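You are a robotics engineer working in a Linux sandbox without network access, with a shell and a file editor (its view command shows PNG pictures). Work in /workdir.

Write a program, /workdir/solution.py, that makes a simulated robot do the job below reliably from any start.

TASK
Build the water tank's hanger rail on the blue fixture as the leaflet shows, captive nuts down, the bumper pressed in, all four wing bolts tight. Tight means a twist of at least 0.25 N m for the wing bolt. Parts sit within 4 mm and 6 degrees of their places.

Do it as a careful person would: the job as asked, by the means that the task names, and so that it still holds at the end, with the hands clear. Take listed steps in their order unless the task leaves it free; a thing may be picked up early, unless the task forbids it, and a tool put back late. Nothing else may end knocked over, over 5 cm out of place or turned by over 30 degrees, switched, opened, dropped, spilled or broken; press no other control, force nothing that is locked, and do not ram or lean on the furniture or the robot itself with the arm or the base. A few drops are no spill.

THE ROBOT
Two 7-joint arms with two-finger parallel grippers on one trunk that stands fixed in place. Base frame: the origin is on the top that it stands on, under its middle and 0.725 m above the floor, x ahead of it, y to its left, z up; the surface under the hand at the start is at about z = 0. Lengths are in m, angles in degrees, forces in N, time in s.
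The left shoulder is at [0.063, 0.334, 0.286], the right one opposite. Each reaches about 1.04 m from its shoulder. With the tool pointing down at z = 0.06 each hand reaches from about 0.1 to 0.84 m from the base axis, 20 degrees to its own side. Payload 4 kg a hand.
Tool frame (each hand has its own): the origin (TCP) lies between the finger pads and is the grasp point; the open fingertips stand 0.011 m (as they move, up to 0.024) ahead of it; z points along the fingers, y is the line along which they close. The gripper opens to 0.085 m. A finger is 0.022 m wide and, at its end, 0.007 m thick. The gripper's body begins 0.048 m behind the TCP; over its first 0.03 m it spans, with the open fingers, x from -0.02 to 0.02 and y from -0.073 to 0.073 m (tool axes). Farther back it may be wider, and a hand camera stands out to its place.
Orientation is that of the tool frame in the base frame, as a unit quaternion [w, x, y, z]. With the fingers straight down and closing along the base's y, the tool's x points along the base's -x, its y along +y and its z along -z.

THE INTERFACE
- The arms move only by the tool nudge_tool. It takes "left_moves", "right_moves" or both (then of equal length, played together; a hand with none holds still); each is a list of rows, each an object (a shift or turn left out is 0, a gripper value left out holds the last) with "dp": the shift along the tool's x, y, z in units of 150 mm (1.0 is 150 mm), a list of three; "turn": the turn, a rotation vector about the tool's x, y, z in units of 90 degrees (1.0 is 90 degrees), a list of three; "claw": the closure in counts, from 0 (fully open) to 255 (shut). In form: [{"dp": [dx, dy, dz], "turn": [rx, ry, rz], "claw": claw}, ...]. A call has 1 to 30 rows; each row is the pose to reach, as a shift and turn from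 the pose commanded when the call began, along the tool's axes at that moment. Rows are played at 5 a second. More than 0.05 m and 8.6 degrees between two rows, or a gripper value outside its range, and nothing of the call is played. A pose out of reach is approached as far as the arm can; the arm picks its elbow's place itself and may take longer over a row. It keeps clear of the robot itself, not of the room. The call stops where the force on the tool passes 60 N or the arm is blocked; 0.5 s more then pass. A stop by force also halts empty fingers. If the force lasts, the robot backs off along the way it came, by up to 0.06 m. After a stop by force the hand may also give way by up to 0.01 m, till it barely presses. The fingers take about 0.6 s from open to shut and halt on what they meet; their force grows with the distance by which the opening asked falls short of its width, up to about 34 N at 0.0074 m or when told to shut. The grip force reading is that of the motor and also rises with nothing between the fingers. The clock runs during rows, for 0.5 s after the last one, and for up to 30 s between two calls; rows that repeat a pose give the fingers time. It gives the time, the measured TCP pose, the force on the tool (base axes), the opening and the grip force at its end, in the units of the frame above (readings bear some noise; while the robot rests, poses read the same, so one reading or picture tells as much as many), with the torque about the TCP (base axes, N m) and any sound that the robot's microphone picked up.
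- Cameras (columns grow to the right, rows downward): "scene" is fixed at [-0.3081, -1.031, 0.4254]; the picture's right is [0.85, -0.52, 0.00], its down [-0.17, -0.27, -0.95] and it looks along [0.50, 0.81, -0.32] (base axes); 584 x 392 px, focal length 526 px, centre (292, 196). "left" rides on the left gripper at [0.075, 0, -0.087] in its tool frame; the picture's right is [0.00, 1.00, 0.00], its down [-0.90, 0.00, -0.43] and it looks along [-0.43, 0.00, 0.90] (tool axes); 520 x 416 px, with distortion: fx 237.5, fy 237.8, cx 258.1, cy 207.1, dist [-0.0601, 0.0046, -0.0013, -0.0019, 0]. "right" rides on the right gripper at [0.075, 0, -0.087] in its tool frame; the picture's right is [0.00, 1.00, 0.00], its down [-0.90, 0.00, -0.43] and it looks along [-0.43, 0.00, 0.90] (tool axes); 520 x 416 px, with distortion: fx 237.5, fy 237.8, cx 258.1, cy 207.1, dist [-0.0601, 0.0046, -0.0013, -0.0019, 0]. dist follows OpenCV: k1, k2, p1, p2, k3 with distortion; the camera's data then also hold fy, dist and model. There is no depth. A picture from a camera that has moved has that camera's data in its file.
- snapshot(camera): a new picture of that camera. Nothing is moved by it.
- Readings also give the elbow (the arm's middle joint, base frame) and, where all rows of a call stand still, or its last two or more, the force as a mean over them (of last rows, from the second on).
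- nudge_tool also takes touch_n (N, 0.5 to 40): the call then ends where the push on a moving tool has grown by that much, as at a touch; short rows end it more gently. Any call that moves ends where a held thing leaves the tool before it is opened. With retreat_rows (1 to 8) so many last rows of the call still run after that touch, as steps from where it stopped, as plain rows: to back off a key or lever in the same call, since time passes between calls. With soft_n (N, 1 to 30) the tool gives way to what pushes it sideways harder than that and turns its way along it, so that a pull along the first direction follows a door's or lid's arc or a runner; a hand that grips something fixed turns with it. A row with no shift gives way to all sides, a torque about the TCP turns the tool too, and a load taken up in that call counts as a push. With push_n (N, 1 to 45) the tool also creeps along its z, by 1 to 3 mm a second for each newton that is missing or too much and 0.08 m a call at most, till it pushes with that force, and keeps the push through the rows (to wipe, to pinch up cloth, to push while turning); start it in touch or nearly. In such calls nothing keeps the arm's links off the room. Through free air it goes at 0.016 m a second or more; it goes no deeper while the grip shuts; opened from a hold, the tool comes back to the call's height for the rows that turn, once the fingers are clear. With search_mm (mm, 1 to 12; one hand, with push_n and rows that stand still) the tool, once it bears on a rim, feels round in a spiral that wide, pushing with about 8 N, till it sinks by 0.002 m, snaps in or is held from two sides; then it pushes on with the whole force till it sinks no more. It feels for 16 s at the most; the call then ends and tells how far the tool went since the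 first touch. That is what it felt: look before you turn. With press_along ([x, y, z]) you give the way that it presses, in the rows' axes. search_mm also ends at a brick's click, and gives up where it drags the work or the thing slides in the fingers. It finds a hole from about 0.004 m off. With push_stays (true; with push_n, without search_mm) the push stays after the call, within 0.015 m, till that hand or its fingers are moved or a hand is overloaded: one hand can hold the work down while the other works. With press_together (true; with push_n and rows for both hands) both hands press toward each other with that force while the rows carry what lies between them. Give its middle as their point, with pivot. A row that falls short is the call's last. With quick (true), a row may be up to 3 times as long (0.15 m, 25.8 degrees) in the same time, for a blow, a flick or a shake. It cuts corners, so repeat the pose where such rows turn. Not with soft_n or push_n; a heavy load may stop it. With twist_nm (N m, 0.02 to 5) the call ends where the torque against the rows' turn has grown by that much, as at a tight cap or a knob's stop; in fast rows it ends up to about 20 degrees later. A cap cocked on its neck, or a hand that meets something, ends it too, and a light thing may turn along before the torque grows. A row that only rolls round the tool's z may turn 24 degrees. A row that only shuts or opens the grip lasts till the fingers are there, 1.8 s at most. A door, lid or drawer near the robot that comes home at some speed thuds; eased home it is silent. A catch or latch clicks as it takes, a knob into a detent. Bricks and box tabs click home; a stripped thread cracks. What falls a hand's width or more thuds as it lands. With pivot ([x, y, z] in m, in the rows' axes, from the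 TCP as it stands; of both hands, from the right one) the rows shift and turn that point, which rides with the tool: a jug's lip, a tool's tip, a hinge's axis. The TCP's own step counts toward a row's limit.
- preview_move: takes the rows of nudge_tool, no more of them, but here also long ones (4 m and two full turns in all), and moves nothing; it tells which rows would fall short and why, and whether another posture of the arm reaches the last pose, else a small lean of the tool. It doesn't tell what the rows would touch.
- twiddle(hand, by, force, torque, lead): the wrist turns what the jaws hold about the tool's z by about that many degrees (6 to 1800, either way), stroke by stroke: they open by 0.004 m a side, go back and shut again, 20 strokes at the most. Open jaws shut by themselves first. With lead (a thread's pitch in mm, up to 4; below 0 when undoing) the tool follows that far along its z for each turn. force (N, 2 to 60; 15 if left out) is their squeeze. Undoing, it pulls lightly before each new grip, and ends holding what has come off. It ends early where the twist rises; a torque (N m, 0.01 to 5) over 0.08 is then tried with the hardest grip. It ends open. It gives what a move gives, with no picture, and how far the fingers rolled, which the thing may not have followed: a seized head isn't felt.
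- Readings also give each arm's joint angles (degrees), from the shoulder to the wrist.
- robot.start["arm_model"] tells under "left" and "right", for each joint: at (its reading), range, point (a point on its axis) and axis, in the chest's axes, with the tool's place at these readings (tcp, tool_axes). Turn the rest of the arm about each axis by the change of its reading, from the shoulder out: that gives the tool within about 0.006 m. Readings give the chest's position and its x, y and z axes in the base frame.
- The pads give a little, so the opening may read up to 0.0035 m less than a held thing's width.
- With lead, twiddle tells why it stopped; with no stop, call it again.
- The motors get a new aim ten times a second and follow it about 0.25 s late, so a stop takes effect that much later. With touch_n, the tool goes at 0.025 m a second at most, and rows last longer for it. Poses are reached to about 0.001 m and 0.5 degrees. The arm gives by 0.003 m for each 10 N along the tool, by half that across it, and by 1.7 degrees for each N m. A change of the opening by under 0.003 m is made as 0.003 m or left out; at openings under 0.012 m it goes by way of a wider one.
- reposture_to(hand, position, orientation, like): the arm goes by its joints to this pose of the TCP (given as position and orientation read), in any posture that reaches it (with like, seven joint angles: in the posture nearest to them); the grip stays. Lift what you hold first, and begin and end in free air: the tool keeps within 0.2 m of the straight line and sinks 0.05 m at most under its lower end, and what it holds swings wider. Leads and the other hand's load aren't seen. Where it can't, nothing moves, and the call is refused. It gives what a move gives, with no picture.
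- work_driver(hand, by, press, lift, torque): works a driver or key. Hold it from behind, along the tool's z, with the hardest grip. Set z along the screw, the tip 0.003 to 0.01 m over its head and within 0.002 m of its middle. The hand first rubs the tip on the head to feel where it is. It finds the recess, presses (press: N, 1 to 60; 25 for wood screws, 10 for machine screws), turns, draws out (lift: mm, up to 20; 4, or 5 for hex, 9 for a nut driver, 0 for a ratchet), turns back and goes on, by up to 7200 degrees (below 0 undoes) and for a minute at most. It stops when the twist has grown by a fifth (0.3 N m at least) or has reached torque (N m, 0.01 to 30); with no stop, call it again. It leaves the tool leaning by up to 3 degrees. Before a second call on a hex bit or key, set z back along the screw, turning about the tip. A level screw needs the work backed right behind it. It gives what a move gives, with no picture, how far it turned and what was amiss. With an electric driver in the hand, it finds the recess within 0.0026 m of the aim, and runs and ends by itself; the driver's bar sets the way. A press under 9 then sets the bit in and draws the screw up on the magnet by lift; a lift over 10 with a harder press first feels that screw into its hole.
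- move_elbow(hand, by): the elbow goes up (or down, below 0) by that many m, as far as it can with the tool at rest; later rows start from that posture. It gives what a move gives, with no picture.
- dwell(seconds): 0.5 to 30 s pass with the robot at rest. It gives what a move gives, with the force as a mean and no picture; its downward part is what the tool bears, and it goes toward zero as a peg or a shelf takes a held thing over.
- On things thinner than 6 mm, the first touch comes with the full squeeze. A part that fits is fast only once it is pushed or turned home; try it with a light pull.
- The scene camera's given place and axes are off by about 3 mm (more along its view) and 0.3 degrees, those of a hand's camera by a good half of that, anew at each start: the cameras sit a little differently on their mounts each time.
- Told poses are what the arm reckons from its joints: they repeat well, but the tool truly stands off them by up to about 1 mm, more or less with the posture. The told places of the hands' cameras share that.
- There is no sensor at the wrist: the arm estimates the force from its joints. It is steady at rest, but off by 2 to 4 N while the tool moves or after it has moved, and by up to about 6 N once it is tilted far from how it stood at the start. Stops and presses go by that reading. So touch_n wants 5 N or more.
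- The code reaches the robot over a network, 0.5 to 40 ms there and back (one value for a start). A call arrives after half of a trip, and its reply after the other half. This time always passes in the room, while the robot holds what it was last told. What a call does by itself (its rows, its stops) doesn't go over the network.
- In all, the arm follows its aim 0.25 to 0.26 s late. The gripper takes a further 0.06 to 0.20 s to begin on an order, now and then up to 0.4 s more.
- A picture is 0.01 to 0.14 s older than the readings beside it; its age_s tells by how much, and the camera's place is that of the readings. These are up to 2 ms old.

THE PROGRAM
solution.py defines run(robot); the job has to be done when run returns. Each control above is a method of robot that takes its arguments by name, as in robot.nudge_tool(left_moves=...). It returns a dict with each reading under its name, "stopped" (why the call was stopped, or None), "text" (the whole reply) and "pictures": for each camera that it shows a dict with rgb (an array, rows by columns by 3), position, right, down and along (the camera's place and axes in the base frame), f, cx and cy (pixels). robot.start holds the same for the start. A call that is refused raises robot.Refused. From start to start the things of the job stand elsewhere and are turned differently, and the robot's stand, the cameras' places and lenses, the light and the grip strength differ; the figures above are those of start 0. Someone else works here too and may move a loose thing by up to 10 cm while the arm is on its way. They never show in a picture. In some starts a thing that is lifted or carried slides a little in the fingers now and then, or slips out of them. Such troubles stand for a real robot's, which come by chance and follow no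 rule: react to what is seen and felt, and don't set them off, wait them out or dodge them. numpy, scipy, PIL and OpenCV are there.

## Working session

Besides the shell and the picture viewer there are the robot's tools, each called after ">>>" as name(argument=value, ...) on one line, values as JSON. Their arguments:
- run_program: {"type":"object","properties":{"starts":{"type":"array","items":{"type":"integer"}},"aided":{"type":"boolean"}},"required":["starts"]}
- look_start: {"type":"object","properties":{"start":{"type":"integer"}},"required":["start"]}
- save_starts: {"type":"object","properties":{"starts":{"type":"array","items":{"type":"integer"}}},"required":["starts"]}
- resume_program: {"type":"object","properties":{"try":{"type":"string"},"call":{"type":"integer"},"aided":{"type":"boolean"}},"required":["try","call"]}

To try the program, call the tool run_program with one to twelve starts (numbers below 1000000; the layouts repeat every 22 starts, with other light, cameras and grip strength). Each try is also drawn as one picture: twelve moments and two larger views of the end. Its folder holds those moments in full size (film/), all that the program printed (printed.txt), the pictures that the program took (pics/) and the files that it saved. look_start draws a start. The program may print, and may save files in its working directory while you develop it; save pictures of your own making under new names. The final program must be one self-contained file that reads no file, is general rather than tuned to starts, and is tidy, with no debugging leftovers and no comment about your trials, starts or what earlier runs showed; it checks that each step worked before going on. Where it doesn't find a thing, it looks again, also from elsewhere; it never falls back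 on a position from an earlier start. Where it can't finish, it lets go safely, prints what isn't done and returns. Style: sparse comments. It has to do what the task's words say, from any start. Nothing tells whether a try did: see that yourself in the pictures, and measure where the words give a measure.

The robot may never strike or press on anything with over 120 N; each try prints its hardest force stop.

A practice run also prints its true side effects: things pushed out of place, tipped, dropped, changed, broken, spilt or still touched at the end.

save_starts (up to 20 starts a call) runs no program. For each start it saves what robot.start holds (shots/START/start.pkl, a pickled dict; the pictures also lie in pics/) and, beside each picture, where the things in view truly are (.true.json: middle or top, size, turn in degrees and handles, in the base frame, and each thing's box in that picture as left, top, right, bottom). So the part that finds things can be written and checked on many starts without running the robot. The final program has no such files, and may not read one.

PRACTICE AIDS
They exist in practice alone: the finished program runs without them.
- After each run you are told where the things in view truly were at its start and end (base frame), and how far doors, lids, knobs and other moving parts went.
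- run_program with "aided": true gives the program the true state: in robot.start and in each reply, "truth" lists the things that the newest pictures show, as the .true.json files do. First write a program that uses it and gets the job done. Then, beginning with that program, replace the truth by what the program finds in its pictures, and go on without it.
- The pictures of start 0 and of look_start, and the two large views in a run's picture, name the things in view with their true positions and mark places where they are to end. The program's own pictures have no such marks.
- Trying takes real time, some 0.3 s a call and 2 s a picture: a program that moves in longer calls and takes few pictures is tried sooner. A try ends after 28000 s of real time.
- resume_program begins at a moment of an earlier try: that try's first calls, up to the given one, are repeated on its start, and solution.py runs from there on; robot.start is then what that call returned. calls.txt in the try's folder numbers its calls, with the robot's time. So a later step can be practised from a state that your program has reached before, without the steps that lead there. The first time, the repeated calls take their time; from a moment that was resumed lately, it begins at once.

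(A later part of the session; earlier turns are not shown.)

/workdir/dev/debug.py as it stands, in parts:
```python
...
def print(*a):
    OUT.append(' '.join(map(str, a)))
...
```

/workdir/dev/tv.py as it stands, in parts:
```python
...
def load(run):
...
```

```bash
cd /workdir/dev; cat plan.py vision.py
```

```text
# ---------------------------------------------------------------- planning

CLUTTER = 0.105
HOVER = 0.045
SWEEP = 0.048
LEANS = (0, 12, -12, 22, -22, 30, -30, 37, -37, 44, -44, 52, -52, 60, -60)
ROUND = tuple(range(0, 360, 15))


class Thing:
    def __init__(self, kind, T):
        self.kind, self.T, self.seen = kind, T, T[:3, 3]
        self.seated = self.tight = self.lost = self.strayed = False
        self.slots, self.failed = [], []

    @property
    def boxes(self):
        return [] if self.lost else moved(self.T, self.kind.boxes)


class Grip:
    """A way to hold a part: across `width`, between two heights of it (mm), the camera toward a heading.

    The heights count in `frame`; fingers that come from the side pass the middle by `deep`.
    """

    def __init__(self, width, low, high, headings=(0, 180), cost=0.0, along=0.0, frame=np.eye(4), deep=0.0):
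        self.width, self.low, self.high, self.along = width / 1000, low / 1000, high / 1000, along / 1000
        self.headings, self.cost, self.frame, self.deep = headings, cost, frame, deep / 1000
        self.wide, self.loose = self.width + 0.016, max(0.014, self.width + 0.009)

    def tool(self, heading, lean):
        """The tool in the part's frame, with the pads' touch centred on the part."""
        R = pointing_down(heading, lean)
        x, z = np.meshgrid(np.linspace(-0.011, 0.011, 23), tip_ahead(self.width) - np.linspace(0, 0.037, 38))
        pad = np.c_[x.ravel(), np.zeros(x.size), z.ravel()] @ R.T
        lift = self.low - pad[:, 2].min()
        touch = pad[pad[:, 2] + lift <= self.high].mean(0)
        if abs(lean) > 60:
            ahead = R[:, 2] * (1, 1, 0) / np.linalg.norm(R[:2, 2])
            touch += ahead * (((pad - touch) @ ahead).max() - self.deep)
        return self.frame @ pose((self.along - touch[0], -touch[1], lift), R)


GRIPS = {PLATE: [Grip(40, -5, 5), Grip(58, -2, 5, (90, 270), cost=3), Grip(40, 0, 5, cost=4)],
         RAIL: [Grip(50, -12, 3, cost=abs(x) / 8, along=x) for x in (0, 20, -20)],
         BUMPER: [Grip(24, 1.5, 12, ROUND)],
         PAD: [Grip(40, 1.5, 8, cost=abs(x) / 8, along=x) for x in (0, 25, -25)],
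         BRACKET: [Grip(4, 14, 34, (90, 270))],
         BUSH: [Grip(24, 1.5, 9, ROUND)],
         BOLT: [Grip(4.4, 15.5, 25)]}


def end_grips(width, thickness, low, reach):
    """Grips near the ends of a long part that lies upside down or on an edge."""
    edges = [pose((0, 0, (thickness + 2 * low) / 2000), turn('x', side)) for side in (90, -90)]
    return [grip for x in (reach, -reach) for grip in
            [Grip(width, 1.5 - low - thickness, -low, along=x, frame=FLIP)]
            + [Grip(thickness, 0, width / 2, along=x, frame=edge) for edge in edges]]


# Grips for a part that lies the wrong way up; they leave room for the other hand.
UNDER_GRIPS = {PLATE: [Grip(40, -3.5, 0, frame=FLIP, deep=20), Grip(58, -3.5, 0, (90, 270), frame=FLIP, deep=12),
                       Grip(14, 5, 12.5, ROUND, cost=2, frame=FLIP, deep=7)],
               RAIL: end_grips(50, 18, -15, 55), PAD: end_grips(40, 8, 0, 45), BRACKET: end_grips(40, 4, 0, 45),
               BUMPER: [Grip(8, 0.8, 5, ROUND, frame=FLIP, deep=7)],
               BUSH: [Grip(15, 1.5, 10, ROUND, frame=FLIP, deep=5)],
               BOLT: [Grip(8, 2.5, 35, ROUND, frame=FLIP, deep=4)]}

Plan = collections.namedtuple('Plan', 'thing arm grip lean hold start goal end cost')


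def way_up(tool):
    """The steepest way along which open fingers come off a part."""
    way = UP - tool[2, 1] * tool[:3, 1]
    return way / np.linalg.norm(way)


def best_stance(arm, tools, width, obstacles, near, costs=0.0):
    """Of these tool poses the best one that the arm can come down to: (cost, index, posture above it)."""
    steep = np.array([T[2, 2] < -0.45 and abs(T[2, 1]) < 0.65 for T in tools])
    if not steep.any():
        return None
    q, usable = arm.postures(tools)
    usable &= steep[:, None]
    cost = (np.abs(q - near).max(2) / 150 + ramp(arm.chain.slack(q), 30, 6) + ramp(np.abs(q[..., 4]), 70, 125)
            + np.reshape(costs + np.array([6 * T[2, 1] ** 2 for T in tools]), (-1, 1)))
    if usable.any():
        usable[usable] = arm.clearance(q[usable], obstacles, width, [], False) >= 0
    for k in np.argsort(np.where(usable, cost, np.inf), axis=None)[:usable.sum()]:
        i, j = divmod(k, 2)
        top = max(0.09, 0.148 - tools[i][2, 3])
        steps = [z * way_up(tools[i]) for z in (0.01, 0.022)] + [z * UP for z in (HOVER, 0.07, top)]
        path = arm.follow(q[i, j], [shifted(tools[i], step) for step in steps])
        if path is not None and arm.clearance(path, obstacles, width, [], False).min() >= 0:
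            return cost[i, j], i, path[-1]
    return None


def plan_pick(thing, source, arm, grip, lean, obstacles):
    holds = [grip.tool(heading, lean) for heading in grip.headings]
    pick = best_stance(arm, [source @ G for G in holds], grip.wide, obstacles, arm.joints)
    if not pick:
        return None
    cost = pick[0] + grip.cost + 4 * thing.failed.count((arm.name, lean))
    return Plan(thing, arm, grip, lean, holds[pick[1]], pick[2], None, None, cost)


def plan_put(pick, goal, obstacles):
    kind = pick.thing.kind
    ways = [goal @ flat(0, 0, 0, yaw) for yaw in ((0, 180) if kind.period and kind is not BOLT else ROUND)]
    put = best_stance(pick.arm, [T @ pick.hold for T in ways], pick.grip.loose, obstacles, pick.start)
    return put and pick._replace(goal=ways[put[1]], end=put[2], cost=pick.cost + put[0] + (pick.lean / 20) ** 2)


def plan_moves(cell, thing, goals, source=None, arms=None, helper=()):
    """For each goal the easiest way to take a thing from `source` and set it down there, or None."""
    source = thing.T if source is None else source
    obstacles = cell.obstacles(thing)
    best = [None] * len(goals)
    for lean, grip, arm in itertools.product(LEANS, GRIPS[thing.kind], arms or cell.arms):
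        wanted = [k for k, plan in enumerate(best) if not plan or plan.cost > grip.cost + (lean / 20) ** 2 + 0.3]
        if not wanted or thing.kind is PAD and abs(lean) > 40:
            continue
        pick = plan_pick(thing, source, arm, grip, lean, obstacles + list(helper))
        for k in wanted if pick else ():
            plan = plan_put(pick, goals[k], obstacles)
            if plan and (not best[k] or plan.cost < best[k].cost):
                best[k] = plan
    return best


def plan_direct(cell, things, goals):
    """Match parts to places; of the moves that can be made, the hardest comes first."""
    plans = [plan_moves(cell, thing, goals) for thing in things]
    pairs = zip(*linear_sum_assignment([[plan.cost if plan else 100 for plan in row] for row in plans]))
    return max((plans[i][j] for i, j in pairs if plans[i][j]), key=lambda plan: plan.cost, default=None)


def plan_relay(cell, thing, goals):
    """A move to a spare place, from where the part can be taken on to one of the goals."""
    plans = [plan for plan in plan_moves(cell, thing, cell.spare_places(thing)) if plan]
    for plan in sorted(plans, key=lambda plan: plan.cost)[:10]:
        if any(plan_moves(cell, thing, goals, plan.goal)):
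            return plan
    return None


def plan_hand_over(cell, thing, goals):
    """One hand takes an overturned part and holds it upright for the other: (the first pick, the move on)."""
    obstacles = cell.obstacles(thing)
    picks = [plan_pick(thing, thing.T, arm, grip, lean, obstacles) for arm in cell.arms
             for grip in UNDER_GRIPS[thing.kind] for lean in LEANS + (70, -70, 80, -80, 90, -90) * bool(grip.deep)]
    picks = sorted(filter(None, picks), key=lambda p: p.cost + 4 * (1 + (thing.T @ p.hold)[2, 2]))
    tools = [pose((x, y, z), pointing_down(yaw, lean * side)) for x, y, z, yaw, lean, side in itertools.product(
        (0.27, 0.37), (0, 0.15, -0.15), (0.24, 0.33), range(0, 360, 30), (45, 60, 75, 90, 105, 120, 135), (1, -1))]
    reach = {arm: arm.postures(tools) for arm in {pick.arm for pick in picks}}
    for pick in picks:
        arm, (q, usable) = pick.arm, reach[pick.arm]
        places = [T @ inv(pick.hold) for T in tools]
        tilts = np.array([[tilt_of(T)] for T in places])
        cost = np.where(usable & (tilts < 40), ramp(arm.chain.slack(q), 30, 6) + np.abs(q[..., 4]) / 120 + tilts / 30, 99)
        tries = 0
        for k in np.argsort(cost, axis=None)[:(cost < 99).sum()]:
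            i, j = divmod(k, 2)
            load = moved(inv(pick.hold), thing.kind.boxes)
            if tries == 3 or arm.clearance(q[i, j], cell.room() + [cell.slab], pick.grip.wide, load, False)[0] < 0.015:
                continue
            tries += 1
            for ends in (goals, cell.spare_places(thing)):
                plans = plan_moves(cell, thing, ends, places[i], [arm.other], arm.boxes(q[i, j], pick.grip.width))
                if any(plans):
                    return pick._replace(goal=places[i], end=q[i, j]), min(filter(None, plans), key=lambda p: p.cost)
    return None


Draw = collections.namedtuple('Draw', 'thing arm width tool start shift')


def plan_draw(cell, thing, goals):
    """A push with the fingertips that slides a part over the table to where it can be gripped."""
    hx, hy, top = thing.kind.face
    obstacles = cell.obstacles(thing)
    for far, heading in itertools.product((0.03, 0.05, 0.08), (90, 270, 0, 180)):
        way = turn('z', yaw_of(thing.T) + heading)[:, 0]
        after = Thing(thing.kind, shifted(thing.T, (far + 0.01) * way))
        if not cell.free(after, thing) or not any(plan_moves(cell, thing, goals, shifted(thing.T, far * way))):
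            continue
        depth, widths = (hy, (0.06, 0.03)) if heading % 180 else (hx, (0.014,))
        for width, lean, side, arm in itertools.product(widths, (0, 12, 22, 30, 37), (0, 180), cell.arms):
            R = pointing_down(yaw_of(thing.T) + heading + side, lean if side else -lean)
            tip = R @ (0, 0, tip_ahead(width)) + 0.011 * (way * math.cos(math.radians(lean))
                                                          - UP * math.sin(math.radians(lean)))
            height = top / 1000 + thing.kind.rest
            back = depth / 1000 + 0.0025 + 0.55 * height * math.tan(math.radians(lean))
            tool = pose(thing.T[:3, 3] * (1, 1, 0) - back * way + 0.45 * height * UP - tip, R)
            shift = (far + 0.005) * way
            stance = best_stance(arm, [tool], width, obstacles, arm.joints)
            if stance and best_stance(arm, [shifted(tool, shift)], width, obstacles, stance[2]):
                return Draw(thing, arm, width, tool, stance[2], shift)
    return None


def plan_strokes(cell, bolt):
    """For half turns of a bolt with the most room round them: the arm, the first heading and a posture above."""
    grip, obstacles = GRIPS[BOLT][0], cell.obstacles(bolt)
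    best = None
    for arm, yaw in itertools.product(cell.arms, ROUND):
        tools = [flat(*bolt.T[:2, 3], z, yaw - by) @ grip.tool(0, 0) for z in (0.069, 0.1, 0.123)
                 for by in range(0, 181, 18)]
        q, usable = arm.postures(tools)
        for j in np.nonzero(usable.all(0))[0]:
            if np.abs(np.diff(q[:11, j], axis=0)).max() < 40:
                score = arm.chain.slack(q[:, j]).min() - 0.1 * np.abs(q[:, j, 6]).max()
                if (not best or score > best[0]) and arm.clearance(q[:, j], obstacles, SWEEP, [], False).min() > 0:
                    best = score, arm, yaw, q[-6, j]
    return best and best[1:]


# ---------------------------------------------------------------- pictures

BOX_WIRE = np.array([np.roll((t, a, b), k) for t in np.linspace(-1, 1, 9)
                     for a in (-1, 1) for b in (-1, 1) for k in range(3)])


class View:
    """A hand camera's picture, with where it was taken from and what the robot hides in it."""

    def __init__(self, picture, arm):
        rgb = picture['rgb'].astype(np.float32)
        if arm.white is None:
            upper = rgb[:len(rgb) // 2].reshape(-1, 3)
            arm.white = np.median(upper[upper.mean(1) >= np.median(upper.mean(1))], 0)
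        self.rgb = rgb / arm.white
        self.soft = cv2.GaussianBlur(2 * self.rgb - self.rgb.mean(2, keepdims=True), (0, 0), 0.6)
        self.field = edge_field(self.soft).astype(np.float32)
        u, _, vt = np.linalg.svd(np.array([picture[k] for k in ('right', 'down', 'along')], float).T)
        self.told = pose(picture['position'], u @ vt)
        self.arm, self.tool = arm, arm.tool
        self.focal = np.array([picture['f'], picture.get('fy', picture['f'])])
        self.centre = np.array([picture['cx'], picture['cy']])
        self.lens = picture.get('dist', np.zeros(5))
        hidden = self.shade(moved(self.tool, finger_boxes(arm.width), 0.001) + moved(np.eye(4), POLE, 0.004))
        self.clear = np.pad(1 - hidden[3:-3, 3:-3], 3)
        self.blocks = []

    @property
    def camera(self):
        return self.told @ self.arm.mount

    def pixels(self, points):
        """Where points in the camera's frame show."""
        xy = np.clip(points[..., :2] / np.maximum(points[..., 2:], 0.005), -2, 2)
        x, y = xy[..., 0], xy[..., 1]
        k1, k2, p1, p2, k3 = self.lens
        r2 = x * x + y * y
        k = 1 + r2 * (k1 + r2 * (k2 + r2 * k3))
        bent = np.stack([x * k + 2 * p1 * x * y + p2 * (r2 + 2 * x * x),
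                         y * k + 2 * p2 * x * y + p1 * (r2 + 2 * y * y)], -1)
        return bent * self.focal + self.centre

    def project(self, points):
        return self.pixels(apply(inv(self.camera), points))

    def shade(self, boxes):
        """Where in the picture these boxes show."""
        mask = np.zeros(self.rgb.shape[:2], np.float32)
        for B, half in boxes:
            wire = apply(inv(self.camera) @ B, BOX_WIRE * half)
            wire = wire[wire[:, 2] > 0.01]
            if len(wire) > 2:
                cv2.fillConvexPoly(mask, cv2.convexHull(np.round(self.pixels(wire)).astype(np.int32)), 1)
        return mask

    def among(self, boxes):
        """The same view, knowing that these boxes hide what lies in or behind them."""
        view = copy.copy(self)
        view.blocks = moved(inv(self.camera), boxes, -0.0012)
        return view

    @staticmethod
    def pick(image, uv, way=cv2.INTER_LINEAR):
        if not uv.size:
            return np.zeros(uv.shape[:-1] + image.shape[2:])
        grid = uv.reshape(-1, uv.shape[-2], 2).astype(np.float32)
        parts = [cv2.remap(image, grid[k:k + 30000], None, way) for k in range(0, len(grid), 30000)]
        return np.concatenate(parts).reshape(uv.shape[:-1] + image.shape[2:])

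    def outline(self, kind, C):
        """The edges of a thing at C (camera frame) that show: places, pixels and outward directions."""
        edges = placed(C, kind.edges)
        first, second = (np.einsum('na,na->n', edges[:, k], edges[:, 0]) < 0 for k in (1, 2))
        shown = np.where(edges[:, 3, 0] > 0, first, first != second) & (edges[:, 0, 2] > 0.03)
        edges, places = edges[shown], kind.edges[shown, 0]
        own = moved(C, kind.boxes, -0.0015)
        enter, leave = crossings(np.zeros(3), edges[:, 0], *stack(own + self.blocks))
        passed = np.where(np.arange(enter.shape[1]) < len(own), leave, enter)
        shown = ~((enter < leave) & (enter > 0) & (passed < 1)).any(1)
        edges, places = edges[shown], places[shown]
        uv = self.pixels(edges[:, 0])
        along = self.pixels(edges[:, 0] + 0.001 * np.cross(edges[:, 1], edges[:, 2])) - uv
        out = along[:, ::-1] * (1, -1) / (np.linalg.norm(along, axis=1)[:, None] + 1e-9)
        out *= np.sign(((self.pixels(edges[:, 0] + 0.001 * edges[:, 2]) - uv) * out).sum(1))[:, None]
        free = self.pick(self.clear, uv[:, None] + out[:, None] * np.array([[-2], [0], [2]])).min(1, initial=1) > 0.99
        return places[free], uv[free], out[free]

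    def match(self, kind, C, reach):
        """For each edge that shows, the nearest strong step in the picture and how much it counts."""
        places, uv, out = self.outline(kind, C)
        offsets = np.arange(-reach - 1, reach + 1.01, 0.5)
        profile = self.pick(self.soft, uv[:, None] + out[:, None] * offsets[:, None], cv2.INTER_CUBIC)
        step = np.linalg.norm(profile[:, 2:] - profile[:, :-2], axis=2)
        peak = (step[:, 1:-1] >= step[:, :-2]) & (step[:, 1:-1] > step[:, 2:])
        best = (np.sqrt(step[:, 1:-1]) * peak * np.exp(-0.5 * (offsets[2:-2] / reach) ** 2)).argmax(1)
        rows = np.arange(len(best))
        a, b, c = (step[rows, best + k] for k in range(3))
        off = offsets[best + 2] + np.clip(0.25 * (a - c) / np.minimum(a - 2 * b + c, -1e-6), -0.5, 0.5)
        contrast = b / (profile[rows, best + 2].mean(1) + 0.15)
        return places, uv + out * off[:, None], out, peak[rows, best] * ramp(contrast, 0.04, 0.2)

    def plan(self, z, low, high, size):
        """The picture laid flat at height z: colours, where they are seen, and the grid's places."""
        x, y = np.meshgrid(np.arange(low[0], high[0], size), np.arange(low[1], high[1], size))
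        places = np.stack([x, y, np.full_like(x, z)], -1)
        uv = self.project(places)
        return self.pick(self.rgb, uv), self.pick(self.clear, uv), places


def fit_edges(kind, views, relate, count, reaches):
    """Fit `count` unknowns, each about 0 +- 1; relate(x) gives the thing in each camera's frame.

    Returns them, the share of the shown edges that were met, and how many edges show.
    """
    x = np.zeros(count + 1)
    for reach in reaches:
        found = [view.match(kind, C, reach) for view, C in zip(views, relate(x[:-1]))]
        trust = np.concatenate([f[3] for f in found])
        if len(trust) < 8:
            return x[:-1], 0.0, len(trust)

        def misses(x):
            return np.concatenate([((view.pixels(apply(C, places)) - uv) * out).sum(1) + 0.3 * x[-1]
                                   for view, C, (places, uv, out, _) in zip(views, relate(x[:-1]), found)])

        miss = misses(x)
        share = min(1.0, 150 / len(trust))
        J = np.stack([(misses(x + 0.01 * e) - miss) / 0.01 for e in np.eye(len(x))], 1)
        step = np.zeros(len(x))
        for _ in range(4):
            weight = share * trust / (1 + ((miss + J @ step) / (0.3 * reach)) ** 2)
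            step = -np.linalg.solve(J.T @ (J * weight[:, None]) + np.eye(len(x)), J.T @ (weight * miss) + x)
        x = x + step
    met = np.minimum(1, 2 * trust) * (np.abs(misses(x)) < 0.9)
    return x[:-1], float(met.mean()), len(trust)


def fit(kind, T, views, spread, reaches=(4, 3, 2, 1.5, 1.5), about=None):
    """Move a thing onto its edges; `spread` is how far it may be off (x, y, z in mm, then degrees).

    The spread counts in the thing's own frame, or in the frame `about`.
    """
    about = T if about is None else about
    scale = np.array(spread) * np.repeat([0.001, np.pi / 180], 3)
    backs, inner = [inv(view.camera) @ about for view in views], inv(about) @ T

    def relate(x):
        D = twist(x * scale) @ inner
        return [back @ D for back in backs]

    x, met, shown = fit_edges(kind, views, relate, 6, reaches)
    return about @ twist(x * scale) @ inner, met, shown


def hunt(kind, T, views, spans, about=None):
    """The pose near T whose edges agree best with the pictures, from a grid of (span, step) per axis."""
    axes = [np.arange(-(span // step), span // step + 1) * step if span else [0.0] for span, step in spans]
    grid = np.array(list(itertools.product(*axes)))
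    turns = Rotation.from_rotvec(np.radians(grid[:, 3:])).as_matrix()
    about = T if about is None else about
    inner = inv(about) @ T
    score, total = np.zeros(len(grid)), 0
    for view in views:
        C = inv(view.camera) @ about
        places, _, out = view.outline(kind, C @ inner)
        keep = slice(None, None, len(places) // 90 + 1)
        angle = 2 * np.arctan2(out[keep, 1], out[keep, 0])
        uv = view.pixels(apply(C, apply(inner, places[keep]) @ turns.transpose(0, 2, 1) + grid[:, None, :3] / 1000))
        field = view.pick(view.field, uv)
        score += ((field[..., 0] * np.cos(angle) + field[..., 1] * np.sin(angle)) * view.pick(view.clear, uv)).sum(1)
        total += len(angle)
    far = np.linalg.norm(grid / np.maximum(np.abs(grid).max(0), 1), axis=1)
    best = np.argmax(score / max(total, 1) - 0.05 * far)
    return about @ pose(grid[best, :3] / 1000, turns[best]) @ inner


@functools.lru_cache(None)
def stencils(kind, size, yaw):
    """Masks for a thing seen from above: its top face, what lies round it, and its edges' directions."""
    hx, hy, _ = kind.face
    mm = 1000 * size
    n = int((math.hypot(hx, hy or 0) + 10) / mm) + 1
    grid = np.stack(np.meshgrid(*[np.arange(-n, n + 1) * mm] * 2), -1) @ turn('z', yaw)[:2, :2]
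    x, y = grid[..., 0], grid[..., 1]
    depth = hx - np.hypot(x, y) if hy is None else np.minimum(hx - np.abs(x), hy - np.abs(y))
    for cx, cy, r in kind.holes:
        depth = np.minimum(depth, np.hypot(x - cx, y - cy) - r)
    inside = ramp(depth, 0, 2) * (1 - 0.85 * ramp(depth, 10, 14))
    around = ramp(depth, 0, -2) * ramp(depth, -10, -7)
    band = ramp(np.abs(depth), 1.3 * mm, 0.3 * mm)
    angle = 2 * np.arctan2(*np.gradient(depth))
    masks = inside / inside.sum(), around / around.sum(), band * np.cos(angle), band * np.sin(angle)
    return [(mask / (1 if k < 2 else band.sum())).astype(np.float32) for k, mask in enumerate(masks)]


def edge_field(rgb):
    """Edges as vectors of twice their direction, up to 1 long."""
    gx, gy = (cv2.Sobel(rgb, cv2.CV_32F, *d) / 8 for d in ((1, 0), (0, 1)))
    field = np.dstack([(gx * gx - gy * gy).sum(2), 2 * (gx * gy).sum(2)])
    size = np.linalg.norm(field, axis=2) + 1e-9
    return field * (ramp(np.sqrt(size) / (rgb.mean(2) + 0.15), 0.02, 0.12) / size)[..., None]


def spot(kind, view, z, low, high, count):
    """The likeliest places of a thing that lies level at height z, as (score, pose)."""
    hx, hy, top = kind.face
    size = float(np.clip(hx / 20000, 0.001, 0.003))
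    edge = math.hypot(hx, hy or 0) / 1000 + 0.012
    rgb, seen, places = view.plan(z + top / 1000, np.array(low) - edge, np.array(high) + edge, size)
    both = np.dstack([kind.colour(rgb) * seen, seen]).astype(np.float32)
    field = (edge_field(rgb) * seen[..., None]).astype(np.float32)
    best, best_yaw = np.zeros(seen.shape), np.zeros(seen.shape)
    for yaw in np.arange(0, kind.period or 1, min(6, 360 // hx)):
        inside, around, *edges = (cv2.filter2D(image, -1, mask, borderType=cv2.BORDER_CONSTANT) for image, mask in
                                  zip((both, both, field[..., 0], field[..., 1]), stencils(kind, size, yaw)))
        filled = inside[..., 0] / np.maximum(inside[..., 1], 0.75)
        spilt = around[..., 0] / np.maximum(around[..., 1], 0.1)
        score = (filled * (1 + sum(edges) / np.maximum(around[..., 1], 0.75)) - spilt) / 2
        score *= ramp(around[..., 1], 0.4, 0.7)
        best_yaw[score > best] = yaw
        best = np.maximum(best, score)
    best[((places[..., :2] < low) | (places[..., :2] > high)).any(-1)] = 0
    out = []
    while len(out) < count and best.max() > 0.2:
        at = np.unravel_index(best.argmax(), best.shape)
        out.append((float(best[at]), flat(*places[at][:2], z, best_yaw[at])))
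        local = np.abs(apply(inv(out[-1][1]), places)[..., :2]) * 1000
        best[(local < 1.5 * np.array([hx, hy or hx])).all(-1)] = 0
    return out


def calibrate(views, T):
    """Fit the fixture's place and how the cameras sit on their mounts; returns the place and the share met."""
    arms = list({view.arm.name: view.arm for view in views}.values())
    level, loose = np.array([0.005, 0.005, 0, 0, 0, 0.03]), np.repeat([0.0015, 0.002], 3)

    def unpack(x):
        return T @ twist(x[:6] * level), {arm: twist(v * loose) for arm, v in zip(arms, x[6:].reshape(-1, 6))}

    def relate(x):
        where, mounts = unpack(x)
        return [inv(view.told @ mounts[view.arm]) @ where for view in views]

    x, met, _ = fit_edges(FIXTURE, views, relate, 6 + 6 * len(arms), (6, 4, 3, 2, 1.5, 1.5))
    where, mounts = unpack(x)
    for arm in arms:
        arm.mount = mounts[arm]
    return where, met
```

```bash
cd /workdir/dev; cat motion.py debug.py fake.py ev.sh mk.sh
```

```text
# ---------------------------------------------------------------- arms

class Trouble(Exception):
    """A step didn't go as planned."""


class Arm:
    """One arm: its readings, its straight and planned moves, and its pictures."""

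    def __init__(self, cell, name):
        self.cell, self.robot, self.name = cell, cell.robot, name
        chest = pose(cell.reply['chest position'], np.array(cell.reply['chest axes'], float).T)
        self.chain = Chain(cell.robot.start['arm_model'][name], chest)
        self.mount = np.eye(4)
        self.white = None
        self.held, self.carried, self.span = None, None, 0.0
        self.parked = False

    @property
    def other(self):
        return next(arm for arm in self.cell.arms if arm is not self)

    @property
    def tool(self):
        w, x, y, z = self.cell.reply[self.name + '_orientation']
        return pose(self.cell.reply[self.name + '_position'], Rotation.from_quat([x, y, z, w]).as_matrix())

    @property
    def joints(self):
        return np.array(self.cell.reply[self.name + '_joint angles'], float)

    @property
    def width(self):
        return float(np.clip(self.cell.reply[self.name + '_grip_width'], 0, 0.085))

    @property
    def force(self):
        return np.array(self.cell.reply[self.name + '_ft_force'], float)

    @property
    def torque(self):
        return np.array(self.cell.reply[self.name + '_torque'], float)

    @property
    def load(self):
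        return moved(self.carried, self.held.kind.boxes, 0.003) if self.held else []

    def release(self, width):
        self.held = None
        self.jaws(width)

    def read(self, reply):
        """Take in a reply; raises Trouble if the fingers have lost what they held."""
        self.cell.reply, self.parked = reply, False
        for sound in re.findall('snap|pop', str(reply.get('heard'))):
            self.cell.snapped = sound == 'snap'
        if self.held:
            self.held.T = self.tool @ self.carried
        if self.held and self.width < max(0.0015, self.span - 0.006):
            thing, self.held = self.held, None
            thing.lost = True
            note('SLIPPED', thing.kind.name, self.tool)
            self.jaws(0.085)
            raise Trouble(f'a {thing.kind.name} slipped from the fingers')
        return reply['stopped']

    def rows(self, poses, claw=None):
        back = inv(self.tool)
        out = []
        for T in poses:
            D = back @ T
            out.append({'dp': (D[:3, 3] / 0.15).tolist(), 'turn': (np.degrees(rotvec(D[:3, :3])) / 90).tolist()})
            if claw is not None:
                out[-1]['claw'] = claw
        return out

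    def play(self, rows, **options):
        return self.read(self.robot.nudge_tool(**{self.name + '_moves': rows}, **options))

    def line(self, T, step=0.03, rest=1, width=None, **options):
        """Go straight to T; returns why the move was stopped, if it was."""
        start = self.tool
        far, angle = gap(start, T)
        n = min(30 - rest, max(1, math.ceil(max(far / step, angle / 6))))
        poses = [between(start, T, k / n) for k in range(1, n + 1)] + [T] * rest
        return self.play(self.rows(poses, None if width is None else claw_for(width)), **options)

    def move(self, T, within=0.003, **options):
        """Go straight to T, correcting what is left; raises Trouble if the tool doesn't get there."""
        for _ in range(3):
            stopped = self.line(T, **options)
            if stopped or gap(self.tool, T)[0] < within:
                break
        if gap(self.tool, T)[0] > 0.003:
            raise Trouble(f'the {self.name} hand fell short: {stopped}')

    def roll(self, angle, rest=1, **options):
        """Turn about the tool's own axis."""
        n = max(1, math.ceil(abs(angle) / 20))
        return self.play([{'turn': [0, 0, angle / 90 * min(k / n, 1)]} for k in range(1, n + rest + 1)], **options)

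    def press(self, newtons, rows=3, **options):
        """Push straight down."""
        return self.play([{}] * rows, push_n=newtons, press_along=(-self.tool[2, :3]).tolist(), **options)

    def jaws(self, width):
        self.play([{'claw': claw_for(width)}])
        return self.width

    def boxes(self, q, width):
        """The hand and the links in a posture."""
        tool, points, _ = self.chain.forward(q)
        centres, radii = link_balls(points, tool)
        return moved(tool[0], hand_boxes(width)) + [(pose(c, tool[0, :3, :3]), np.full(3, r))
                                                    for c, r in zip(centres[0, 5:], radii[5:])]

    def clearance(self, q, things, width=None, load=None, other=True):
        """Room left around the arm, its hand and its load, for each posture."""
        tool, points, _ = self.chain.forward(q)
        centres, radii = link_balls(points, tool)
        own, links, link_radii = centres[:, :11], centres[:, 5:], radii[5:] + 0.008
        mine = hand_boxes(self.width if width is None else width) + (self.load if load is None else load)
        frames, half = stack(mine)
        hand = tool[:, None] @ frames

        arm = self.other
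        far_tool, far_points, _ = arm.chain.forward(arm.joints)
        balls, ball_radii = link_balls(far_points, far_tool)
        balls, ball_radii = (balls[0], ball_radii) if other else (balls[0, :5], ball_radii[:5])
        fixed = things + moved(np.eye(4), POLE, 0.012)
        if other:
            fixed = fixed + moved(far_tool[0], hand_boxes(arm.width) + arm.load, 0.015)
        B, b = stack(fixed)

        apart = np.linalg.norm(links[:, :, None] - balls, axis=3) - link_radii[:, None] - ball_radii
        room = np.min([ball_gaps(links, link_radii, B, b).min((1, 2)), apart.min((1, 2)) - 0.008,
                       ball_gaps(balls[None], ball_radii + 0.012, hand, half).min((1, 2)),
                       ball_gaps(own, radii[:11] + 0.008, hand, half).min((1, 2))], 0)
        rough = ball_gaps(hand[..., :3, 3], np.linalg.norm(half, axis=1), B, b)
        n, i, j = np.nonzero(rough < 0.02)
        if len(n):
            np.minimum.at(room, n, box_gaps(hand[n, i], half[i], B[j], b[j]))
        return np.minimum(room, 0.02)

    def postures(self, poses):
        """For each pose the two wrist postures, as (postures, whether each is usable)."""
        T = np.array(list(poses) * 2)
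        n = len(T) // 2
        q, reached = self.chain.solve(T, np.concatenate([self.chain.seeds(T[:n], 1), self.chain.seeds(T[:n], -1)]))
        q = wrap(q)
        usable = reached & (self.chain.slack(q) > 6) & (np.abs(q[:, 4]) < 125)
        return q.reshape(2, n, 7).swapaxes(0, 1), usable.reshape(2, n).T

    def follow(self, q, poses):
        """The postures near q at these poses, or None where a joint would come to its stop."""
        path, reached = self.chain.solve(np.array(poses), np.tile(q, (len(poses), 1)), 12)
        return path if reached.all() and self.chain.slack(path).min() > 4 else None

    def route(self, goal):
        """Postures that lead to `goal` over everything on the table."""
        walls = self.cell.room()
        start = self.joints

        def free(a, b):
            t = np.linspace(0, 1, max(4, int(np.abs(b - a).max() / 3)))
            rooms = (self.clearance(a + t[:, None] * (b - a), things)
                     for things in (walls + [self.cell.slab], moved(np.eye(4), walls, 0.025)))
            return all(room.min() > min(0.004, room[0] - 0.002, room[-1] - 0.002) for room in rooms)

        def raised(q, by):
            path = self.follow(q, [shifted(self.chain.forward(q)[0][0], by * UP)])
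            return q if path is None else path[0]

        ways = [[]]
        for by in (0.04, 0.09, 0.16):
            ways += [[raised((start + goal) / 2, by)], [raised(start, by), raised(goal, by)]]
        for shoulder, elbow in ((10, 100), (0, 110), (20, 70), (-10, 110)):
            tucked = [np.array([q[0], shoulder, 0, elbow, 0, 180 - shoulder - elbow, q[6]]) for q in (start, goal)]
            ways += [[(tucked[0] + tucked[1]) / 2], tucked, [raised(start, 0.1), *tucked, raised(goal, 0.1)]]
        for way in ways:
            chain = [start, *way, goal]
            if all(free(a, b) for a, b in zip(chain, chain[1:])):
                return chain
        return None

    def travel(self, goal):
        """Go by the joints to the posture `goal`."""
        self.rise()
        chain = self.route(goal)
        if chain is None and not self.other.parked:
            self.other.park()
            chain = self.route(goal)
        if chain is None:
            raise Trouble(f'no free way for the {self.name} arm')
        legs = []
        for a, b in zip(chain, chain[1:]):
            tools = self.chain.forward(np.array([a, (a + b) / 2, b]))[0][:, :3, 3]
            n = 1 + int(np.linalg.norm(tools[1] - (tools[0] + tools[2]) / 2) > 0.13)
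            legs += [a + (b - a) * k / n for k in range(1, n + 1)]
        for q in legs:
            aim = self.chain.forward(q)[0][0]
            x, y, z, w = Rotation.from_matrix(aim[:3, :3]).as_quat()
            try:
                stopped = self.read(self.robot.reposture_to(hand=self.name, position=aim[:3, 3].tolist(),
                                                            orientation=[w, x, y, z], like=q.tolist()))
            except self.robot.Refused as why:
                raise Trouble(f'the {self.name} arm refused a move: {why}')
            if stopped:
                raise Trouble(f'the {self.name} arm stopped on its way: {stopped}')

    def headroom(self, T, width=None, load=None):
        """How far the tool has to rise from T to be over everything on the table."""
        mine = hand_boxes(self.width if width is None else width) + (self.load if load is None else load)
        lowest = min(corners(B, half)[:, 2].min() for B, half in moved(T, mine))
        return max(0.0, CLUTTER + 0.012 - lowest)

    def rise(self):
        by = self.headroom(self.tool)
        if by > 0.006:
            return self.line(shifted(self.tool, by * UP), rest=0)

    def go(self, poses, costs=None):
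        """Travel to the best of these poses; returns its index."""
        q, usable = self.postures(poses)
        cost = np.abs(q - self.joints).max(2) / 60 + (0 if costs is None else np.array(costs)[:, None])
        things = self.cell.room() + [self.cell.slab]
        tries = 0
        for k in np.argsort(np.where(usable, cost, np.inf), axis=None)[:usable.sum()]:
            i, j = divmod(k, 2)
            if self.clearance(q[i, j], things, other=False)[0] < 0.004:
                continue
            if not self.other.parked and self.clearance(q[i, j], things)[0] < 0.004:
                self.other.park()
            try:
                self.travel(q[i, j])
                return i
            except Trouble:
                tries += 1
                if tries == 4 or self.load:
                    raise
        raise Trouble(f'the {self.name} arm has no pose to go to')

    def park(self):
        if self.parked:
            return
        side = np.sign(self.chain.shoulder[1])
        angles = (70, 50, 30, 10, -10)
        poses = [pose(self.chain.shoulder + turn('z', side * a) @ (0.3, 0, 0.02), pointing_down(side * a + b))
                 for a in angles for b in (0, 90, -90)]
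        was, self.other.parked = self.other.parked, True
        try:
            self.go(poses, [(70 - a) / 5 for a in angles for _ in range(3)])
        finally:
            self.other.parked = was
        self.parked = True

    def view(self, point, height, yaws, leans=(25,)):
        """Take a picture of a point from about this far above it."""
        poses, costs = [], []
        for off, yaw, lean in itertools.product(range(-30, 31, 10), yaws, leans):
            R = pointing_down(yaw + off, lean) @ CAMERA[:3, :3]
            poses.append(pose(point - height * R[:, 2], R) @ inv(CAMERA))
            costs.append(abs(off) / 10 + abs(lean - leans[0]) / 15)
        self.go(poses, costs)
        self.cell.reply = self.robot.dwell(seconds=0.5)
        return self.look()

    def look(self):
        picture = self.robot.snapshot(camera=self.name)['pictures'][self.name]
        return View(picture, self)


def claw_for(width):
    return int(np.clip(round(255 * (1 - width / 0.0852)), 0, 255))


# ---- development only
import pickle, os, time, traceback
LOG = []
OUT = []
_print = print
def print(*a):
    OUT.append(' '.join(map(str, a)))
STATE = {'calls': 0, 'reply': None}
def fmt(T): return '(%.1f %.1f %.1f|%.1f t%.1f)' % (*(T[:3, 3] * 1000), yaw_of(T), tilt_of(T))
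def diff(A, B):
    return 'd(%.1f %.1f %.1f|%.1f %.1f %.1f)' % (*((B - A)[:3, 3] * 1000), *np.degrees(rotvec(B[:3, :3] @ A[:3, :3].T)))
def truth_near(kind, T):
    c = [t for t in (STATE.get('truth') or []) if kind.name in t['name']]
    if not c: return ''
    mid = np.array([corners(B, h) for B, h in kind.boxes]).reshape(-1, 3)
    mid = apply(T, (mid.min(0) + mid.max(0)) / 2)
    t = min(c, key=lambda t: np.linalg.norm(np.array(t['centre']) - mid))
    return 'truth-est[%.1f %.1f %.1f y%.0f t%d]' % (*((np.array(t['centre']) - mid) * 1000), wrap(t['yaw'] - yaw_of(T), 180), t['tilt'])
def note(what, *a):
    if what == 'refit':
        s = '%s %s %s met %.2f n%d %s' % (a[0].kind.name, fmt(a[1]), diff(a[0].T, a[1]), a[2], a[3], truth_near(a[0].kind, a[1]))
        LOG[-1]['fits'].append((a[0].kind.name, a[1]))
    elif what in ('suspect', 'found'):
        s = '%s %s met %.2f views %d %s' % (a[0].name, fmt(a[1]), a[2], a[3], truth_near(a[0], a[1]))
        for l in LOG[-a[3]:]: l['fits'].append((a[0].name, a[1]))
    elif what == 'held':
        s = '%s %s met %.2f %s' % (a[0].kind.name, diff(a[3], a[1]), a[2], truth_near(a[0].kind, a[3]))
        LOG[-1]['fits'].append((a[0].kind.name, a[1]))
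    elif what in ('plan', 'relay'):
        p = a[1]
        s = '%s %s lean %.0f grip %.0f from %s to %s cost %.1f' % (a[0].kind.name, p.arm.name, p.lean, p.grip.width * 1000, fmt(a[0].T), fmt(p.goal), p.cost)
    else:
        s = ' '.join(fmt(x) if isinstance(x, np.ndarray) and x.shape == (4, 4) else '%.4f' % x if isinstance(x, float) else str(x) for x in a)
    print('* [c%d p%d] %s %s' % (STATE['calls'], len(LOG) - 1, what, s))
class Spy:
    def __init__(s, robot): s.r = robot; s.start = robot.start; s.Refused = robot.Refused
    def __getattr__(s, name):
        f = getattr(s.r, name)
        def call(**k):
            STATE['calls'] += 1
            try: r = f(**k)
            except s.Refused as e:
                STATE['calls'] -= 1; print('  c%d %s REFUSED %s' % (STATE['calls'], name, e)); raise
            if r.get('truth'): STATE['truth'] = r['truth']
            if 'heard' in r and 'keys' not in STATE: STATE['keys'] = 1; print('  heard key', repr(r['heard']))
            if name in ('snapshot', 'preview_move'): return r
            h = k.get('hand') or ('left' if 'left_moves' in k else 'right' if 'right_moves' in k else None)
            if h:
                opts = {a: (np.round(b, 2).tolist() if not isinstance(b, (str, bool)) else b) for a, b in k.items() if a not in ('left_moves', 'right_moves', 'hand', 'position', 'orientation', 'like', 'press_along')}
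                extra = [l for l in r['text'].split('\n') if l.strip() and not l.startswith(('left_', 'right_', 'clock', 'chest', 'left joints', 'right joints'))]
                print('  c%d t%.0f %s %s %s p%s f%s m%s w%.1f g%.0f %s %s' % (STATE['calls'], r['clock'], name[:5], h[0], opts or '', np.round(np.array(r[h + '_position']) * 1000, 1).tolist(), np.round(r[h + '_ft_force'], 0).tolist(), np.round(r[h + '_torque'], 2).tolist(), r[h + '_grip_width'] * 1000, r[h + '_grasp_force'], 'STOP ' + r['stopped'].split('; the commanded')[0] if r['stopped'] else '', '|'.join(l for l in extra if not l.startswith(('stopped in', 'stops so')))[:300]))
            return r
        return call
def _look(self):
    r = self.robot.snapshot(camera=self.name)
    picture = r['pictures'][self.name]
    view = View(picture, self)
    LOG.append(dict(cam=self.name, picture=picture, tool=self.tool, width=self.width, q=self.joints, mount=self.mount, white=self.white, load=self.load, truth=r.get('truth'), fits=[], call=STATE['calls']))
    return view
Arm.look = _look
KINDS = [FIXTURE, RACK, BOARD, BLOCK, *CARTONS, LEAFLET, PLATE, RAIL, BUMPER, PAD, BRACKET, BUSH, BOLT]
POINTS = {}
def checkpoint(cell):
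    POINTS[STATE['calls']] = dict(things=[(KINDS.index(t.kind), {k: v for k, v in vars(t).items() if k not in ('kind', 'slots')}, [(KINDS.index(p), x, y) for p, x, y in t.slots]) for t in cell.things],
        arms=[dict(mount=a.mount, white=a.white, parked=a.parked) for a in cell.arms], snapped=cell.snapped, model=cell.robot.start['arm_model'], reply={k: v for k, v in cell.reply.items() if k != 'pictures'})
    POINTS[STATE['calls']] = copy.deepcopy(POINTS[STATE['calls']])
    print('* checkpoint', STATE['calls'])
def restore(robot, folder, call):
    P = pickle.load(open('/workdir/runs/%s/points.pkl' % folder, 'rb'))[call]
    robot.start = {**P['reply'], **robot.start, 'arm_model': P['model']}
    STATE['calls'] = call
    cell = Cell(robot)
    for k, d, slots in P['things']:
        t = Thing(KINDS[k], d['T']); vars(t).update(d); cell.things.append(t); t.slots = [(KINDS[p], x, y) for p, x, y in slots]
    cell.fixture = cell.of(FIXTURE)[0]; cell.snapped = P.get('snapped', False)
    for a, d in zip(cell.arms, P['arms']): vars(a).update(d)
    return cell
_run = run
RESUME = None
def resumed(cell):
    try: build(cell)
    except (Stuck, Trouble) as why: print('Stopped:', why)
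    stand_clear(cell); print(left_undone(cell))
def run(robot):
    robot = Spy(robot)
    try:
        if RESUME: resumed(restore(robot, *RESUME))
        else: _run(robot)
    except Exception:
        print(traceback.format_exc())
    finally:
        _print(([o for o in OUT if o.startswith('Stopped')] + OUT[-1:])[0][-160:])
        open('out.txt', 'w').write('\n'.join(OUT) + '\n')
        pickle.dump(LOG, open('log.pkl', 'wb')); pickle.dump(POINTS, open('points.pkl', 'wb'))

_put = put
CHANCE = {PLATE: 0.25, RAIL: 0.3, BUMPER: 0.5, PAD: 0.3, BRACKET: 0.3, BUSH: 0.3, BOLT: 0.3}
def put(cell, plan, entry, drop):
    thing, arm = plan.thing, plan.arm
    rng = STATE.setdefault('rng', np.random.default_rng(int(abs(cell.of(BOARD)[0].T[0, 3]) * 1e7)))
    if not thing.strayed and not thing.failed and rng.random() < CHANCE[thing.kind]:
        if rng.random() < 0.4: arm.line(shifted(arm.tool, rng.uniform(0, 0.05) * UP))
        else:
            arm.rise(); arm.line(shifted(arm.tool, (plan.goal - thing.T)[:3, 3] * (1, 1, 0) * rng.uniform(0.05, 0.6)))
        print('* FAKE', thing.kind.name, fmt(thing.T))
        arm.play([{'claw': claw_for(arm.width + 0.012), 'dp': [rng.uniform(-.05, .05), rng.uniform(-.05, .05), 0]}, {}, {}])
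        arm.jaws(0)
    return _put(cell, plan, entry, drop)
def tighten(cell, bolt): bolt.tight = True
#!/bin/bash
for d in /workdir/runs/$1*; do echo "== $(basename $d)"; grep "^\*\|^Stop\|Error\|REFUSED\|heard: [^s]" $d/out.txt | grep -v "refit\|checkpoint\|twist\|short\|suspect\|SLIPPED\|slipped from" | awk '/\] plan/{if(show>0){print;show--};next}{print;show=1}' | sed 's/truth-est//; s/ cost.*//; s/^\* //' | cut -c1-${2:-140}; done
#!/bin/bash
cd /workdir; cat dev/{kin,solids,shapes,vision,search,motion,plan,cell,job,debug}.py "$@" > solution.py; python3 -c "
import solution" && rm -rf __pycache__
```

```bash
cd /workdir; cat dev/pv.py dev/tv.py | head -90; ls runs | tail -12; grep -n "bumper" runs/033*10/out.txt | head -30; python3 -c "
import json
for t in json.load(open('shots/0/pics/000_scene.true.json')) if False else []: pass
"; ls shots/0 shots/0/pics; python3 - <<E
import json,glob
f=glob.glob('/workdir/shots/0/pics/*scene.true.json')[0]
d=json.load(open(f))
for t in (d if isinstance(d,list) else d.get('things',d)):
    if 'bumper' in str(t): print(t)
E
```

```text
"""pv.py RUN "[idx]" scale cols [crop w,h] [nofit]: pictures of a job run with their fits"""
exec(open('/workdir/dev/tv.py').read())
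V=job(sys.argv[1]); fx=float(sys.argv[3]); ims=[]
crop=eval(sys.argv[5]) if len(sys.argv)>5 else None
for i in eval(sys.argv[2]):
    ims.append(draw(V[i],[] if len(sys.argv)>6 else V[i].fits,fx,crop and ((260,crop[2] if len(crop)>2 else 215),*crop[:2]),label='p%d c%d'%(i,V[i].log['call']),mask=False))
tile(ims,int(sys.argv[4]))
"""offline harness for the vision code"""
import pickle, json, sys, time
src=''.join(open(f'/workdir/dev/{n}.py').read() for n in ('kin','solids','shapes','vision','search'))
exec(src)
class FakeArm:
    def __init__(s,name): s.name=name; s.white=None; s.mount=np.eye(4); s.load=[]
def load(run):
    L=pickle.load(open(f'/workdir/runs/{run}/log.pkl','rb'))
    arms={h:FakeArm(h) for h in HANDS}; out=[]
    for l in L:
        if isinstance(l,tuple):
            p=l[2]; cam=l[1]
            if cam=='scene': out.append(None); continue
            a=arms[cam]
            if len(l)>4: a.tool,_,a.width=l[4][cam]
            else:
                u,_,vt=np.linalg.svd(np.array([p[k] for k in ('right','down','along')],float).T)
                a.tool=pose(p['position'],u@vt)@inv(CAMERA); a.width=0.085
        else:
            a=arms[l['cam']]; a.tool=l['tool']; a.width=l['width']; p=l['picture']
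        out.append(View(p,a))
    return out
def truth(s):
    th={}
    for c in ['scene','right','left']:
        for t in json.load(open(f'/workdir/shots/{s}/pics/000_{c}.true.json'))['things']: th[(t['name'],tuple(t['centre']))]=t
    return list(th.values())
def draw(view,items,fx=2,crop=None,gain=170,label='',mask=True):
    a=np.clip(view.rgb[:,:,::-1]*gain,0,255)
    if mask: a=a+(1-view.clear[...,None])*np.array([40,0,0])
    a=np.ascontiguousarray(cv2.resize(np.clip(a,0,255).astype(np.uint8),None,fx=fx,fy=fx,interpolation=cv2.INTER_CUBIC))
    for kind,T in items:
        _,uv,out=view.outline(kind,inv(view.camera)@T)
        for u in (uv+0.5)*fx-0.5: cv2.circle(a,(int(round(u[0]*16)),int(round(u[1]*16))),12,(0,255,0),-1,cv2.LINE_AA,4)
    if crop is not None:
        c,w,h=crop
        a=cv2.getRectSubPix(a,(int(w*fx),int(h*fx)),(float(c[0]*fx),float(c[1]*fx)))
    cv2.putText(a,label,(5,15),0,0.5,(0,255,255),1)
    return a
def tile(ims,cols,out='/tmp/a.png'):
    ims=list(ims)
    while len(ims)%cols: ims.append(ims[0]*0)
    cv2.imwrite(out,np.vstack([np.hstack(ims[i:i+cols]) for i in range(0,len(ims),cols)]))
def fmt(T): return '(%.1f %.1f %.1f | %.1f t%.1f)'%(*(T[:3,3]*1000),wrap(yaw_of(T)+90,180)-90,tilt_of(T))
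def calibrated(run):
    V=load(run)
    c=[(spot(FIXTURE,v,0,(0.18,-0.22),(0.24,0.25),1),v) for v in V[:2]]
    (sc,T),v=max(((a[0],v) for a,v in c if a),key=lambda a:a[0][0])
    T,met,n=fit(FIXTURE,T,[v],(5,5,0,0,0,5))
    calibrate(V[6:10],T); W,_=calibrate(V[10:14],T)
    return V,W
def nearest(th,name,T):
    c=[t for t in th if name in t['name']]
    if not c: return '?'
    t=min(c,key=lambda t:np.hypot(*(np.array(t['centre'][:2])-T[:2,3])))
    d=(T[:2,3]-t['centre'][:2])*1000
    return '[%.1f %.1f %.1f]'%(*d,wrap(yaw_of(T)-t['yaw'],180)) if np.hypot(*d)<15 else '[-]'
KINDS = {k.name:k for k in [FIXTURE, RACK, BOARD, BLOCK, LEAFLET, PLATE, RAIL, BUMPER, PAD, BRACKET, BUSH, BOLT]}
def job(run):
    L=pickle.load(open(f'/workdir/runs/{run}/log.pkl','rb')); last={l['cam']:l for l in L}; out=[]
    arms={h:FakeArm(h) for h in HANDS}
    for l in L:
        a=arms[l['cam']]; a.tool=l['tool']; a.width=l['width']; a.white=last[l['cam']]['white']; a.mount=last[l['cam']]['mount']; a.load=l['load']
        v=View(l['picture'],a); v.fits=[(KINDS[n],T) for n,T in l['fits']]; v.log=l; out.append(v)
    return out
027_start3
027_start4
027_start6
028_start6
029_start6
030_start6
031_start6
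032_start6
033_start10
033_start12
033_start7
033_start9
205:* [c203 p37] plan bumper right lean -12 grip 24 from (289.7 -673.7 16.0|0.0 t0.0) to (209.4 -185.7 49.0|44.9 t0.0) cost 1.4
211:* [c209 p38] refit bumper (290.9 -672.0 16.0|0.0 t0.0) d(1.2 1.7 0.0|0.0 0.0 0.0) met 1.00 n38 
218:* FAKE bumper (278.8 -604.1 124.5|0.2 t0.2)
221:* [c217 p38] SLIPPED bumper (282.9 -604.4 152.6|0.3 t168.2)
223:* [c218 p38] TROUBLE a bumper slipped from the fingers
229:* [c228 p41] suspect bumper (283.4 -642.4 8.1|112.2 t54.3) met 0.85 views 3 
231:* [c229 p41] found bumper (281.2 -637.1 5.3|0.9 t17.1) met 0.85 views 0 
233:* [c229 p41] plan bumper right lean 12 grip 24 from (281.2 -637.1 5.3|0.9 t17.1) to (209.4 -185.7 49.0|-0.1 t0.0) cost 2.4
237:* [c233 p42] refit bumper (281.0 -636.7 5.3|0.7 t16.9) d(-0.2 0.4 -0.0|0.0 -0.2 -0.2) met 0.56 n34 
245:* [c241 p43] refit bumper (208.9 -186.1 94.5|-0.1 t0.1) d(-0.8 0.2 0.8|0.0 -0.0 0.0) met 0.43 n13 
246:* [c241 p43] refit bumper (209.6 -186.3 92.9|-0.1 t0.1) d(-0.1 -0.0 -0.9|0.0 -0.0 0.0) met 0.37 n14 
257:* [c249 p44] refit bumper (209.1 -186.0 93.8|-0.1 t0.2) d(-0.8 0.1 -0.7|0.0 -0.0 0.0) met 0.46 n13 
258:* [c249 p44] refit bumper (209.9 -183.4 97.9|-0.1 t1.2) d(0.0 2.6 3.4|-1.4 0.0 -0.0) met 0.53 n15 
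268:* [c256 p45] refit bumper (209.3 -185.9 94.0|-0.2 t0.2) d(-0.0 -0.2 -0.1|0.0 -0.0 0.0) met 0.64 n14 
269:* [c256 p45] refit bumper (209.3 -185.6 93.4|-0.2 t0.5) d(-0.0 0.1 -0.8|0.4 -0.0 0.0) met 0.57 n14 
281:* [c265 p46] refit bumper (211.1 -191.0 48.2|-0.3 t7.3) d(1.6 -5.3 -0.8|3.3 -6.5 0.0) met 0.45 n33 
284:* [c269 p47] refit bumper (209.6 -187.6 48.9|-0.1 t2.4) d(0.1 -1.9 -0.1|0.2 -2.4 0.0) met 0.22 n44 
285:* [c269 p47] TROUBLE a bumper does not lie right
291:* [c279 p50] suspect bumper (209.8 -194.0 52.5|-102.4 t9.7) met 0.99 views 3 
296:* [c289 p53] found bumper (210.0 -195.1 52.8|-102.0 t0.0) met 1.00 views 3 
298:* [c289 p53] plan bumper left lean 0 grip 24 from (210.0 -195.1 52.8|-102.0 t0.0) to (209.4 -185.7 49.0|-105.1 t0.0) cost 0.5
303:* [c294 p54] refit bumper (209.7 -194.6 52.8|-102.0 t0.0) d(-0.3 0.5 0.0|0.0 0.0 0.0) met 1.00 n35 
311:* [c302 p55] refit bumper (209.1 -185.5 93.9|-105.4 t0.1) d(0.2 -0.2 -0.3|-0.0 -0.0 -0.0) met 0.53 n15 
312:* [c302 p55] refit bumper (208.8 -185.4 93.3|-105.4 t0.2) d(-0.1 -0.0 -0.9|0.0 0.0 0.0) met 0.53 n17 
322:* [c309 p56] refit bumper (207.8 -185.8 49.7|-105.1 t1.4) d(-1.6 -0.1 0.7|0.1 -1.4 -0.0) met 0.97 n35 
347:Stopped: the bumper does not snap in
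353:Not done: 2 x pad not in place; 2 x bracket not in place; 4 x bush not in place; 4 x wing bolt not in place; bumper not pressed in; 4 x wing bolt not tight
shots/0:
pics
start.pkl

shots/0/pics:
000_left.json
000_left.png
000_left.true.json
000_right.json
000_right.png
000_right.true.json
000_scene.json
000_scene.png
000_scene.true.json
```

```bash
cd /workdir; python3 dev/pv.py 033_start10 "[39,40,41,42,48,49,50,51,52,53,54,56]" 4 4 "(80,80,205)" nofit; python3 - <<E
import pickle
L=pickle.load(open('/workdir/runs/033_start10/log.pkl','rb'))
for i in (38,39,42,48,51,54,56):
    print(i,[t for t in L[i]['truth'] or [] if 'bumper' in t['name']])
E
```

```text
38 []
39 []
42 []
48 []
51 []
54 []
56 []
```

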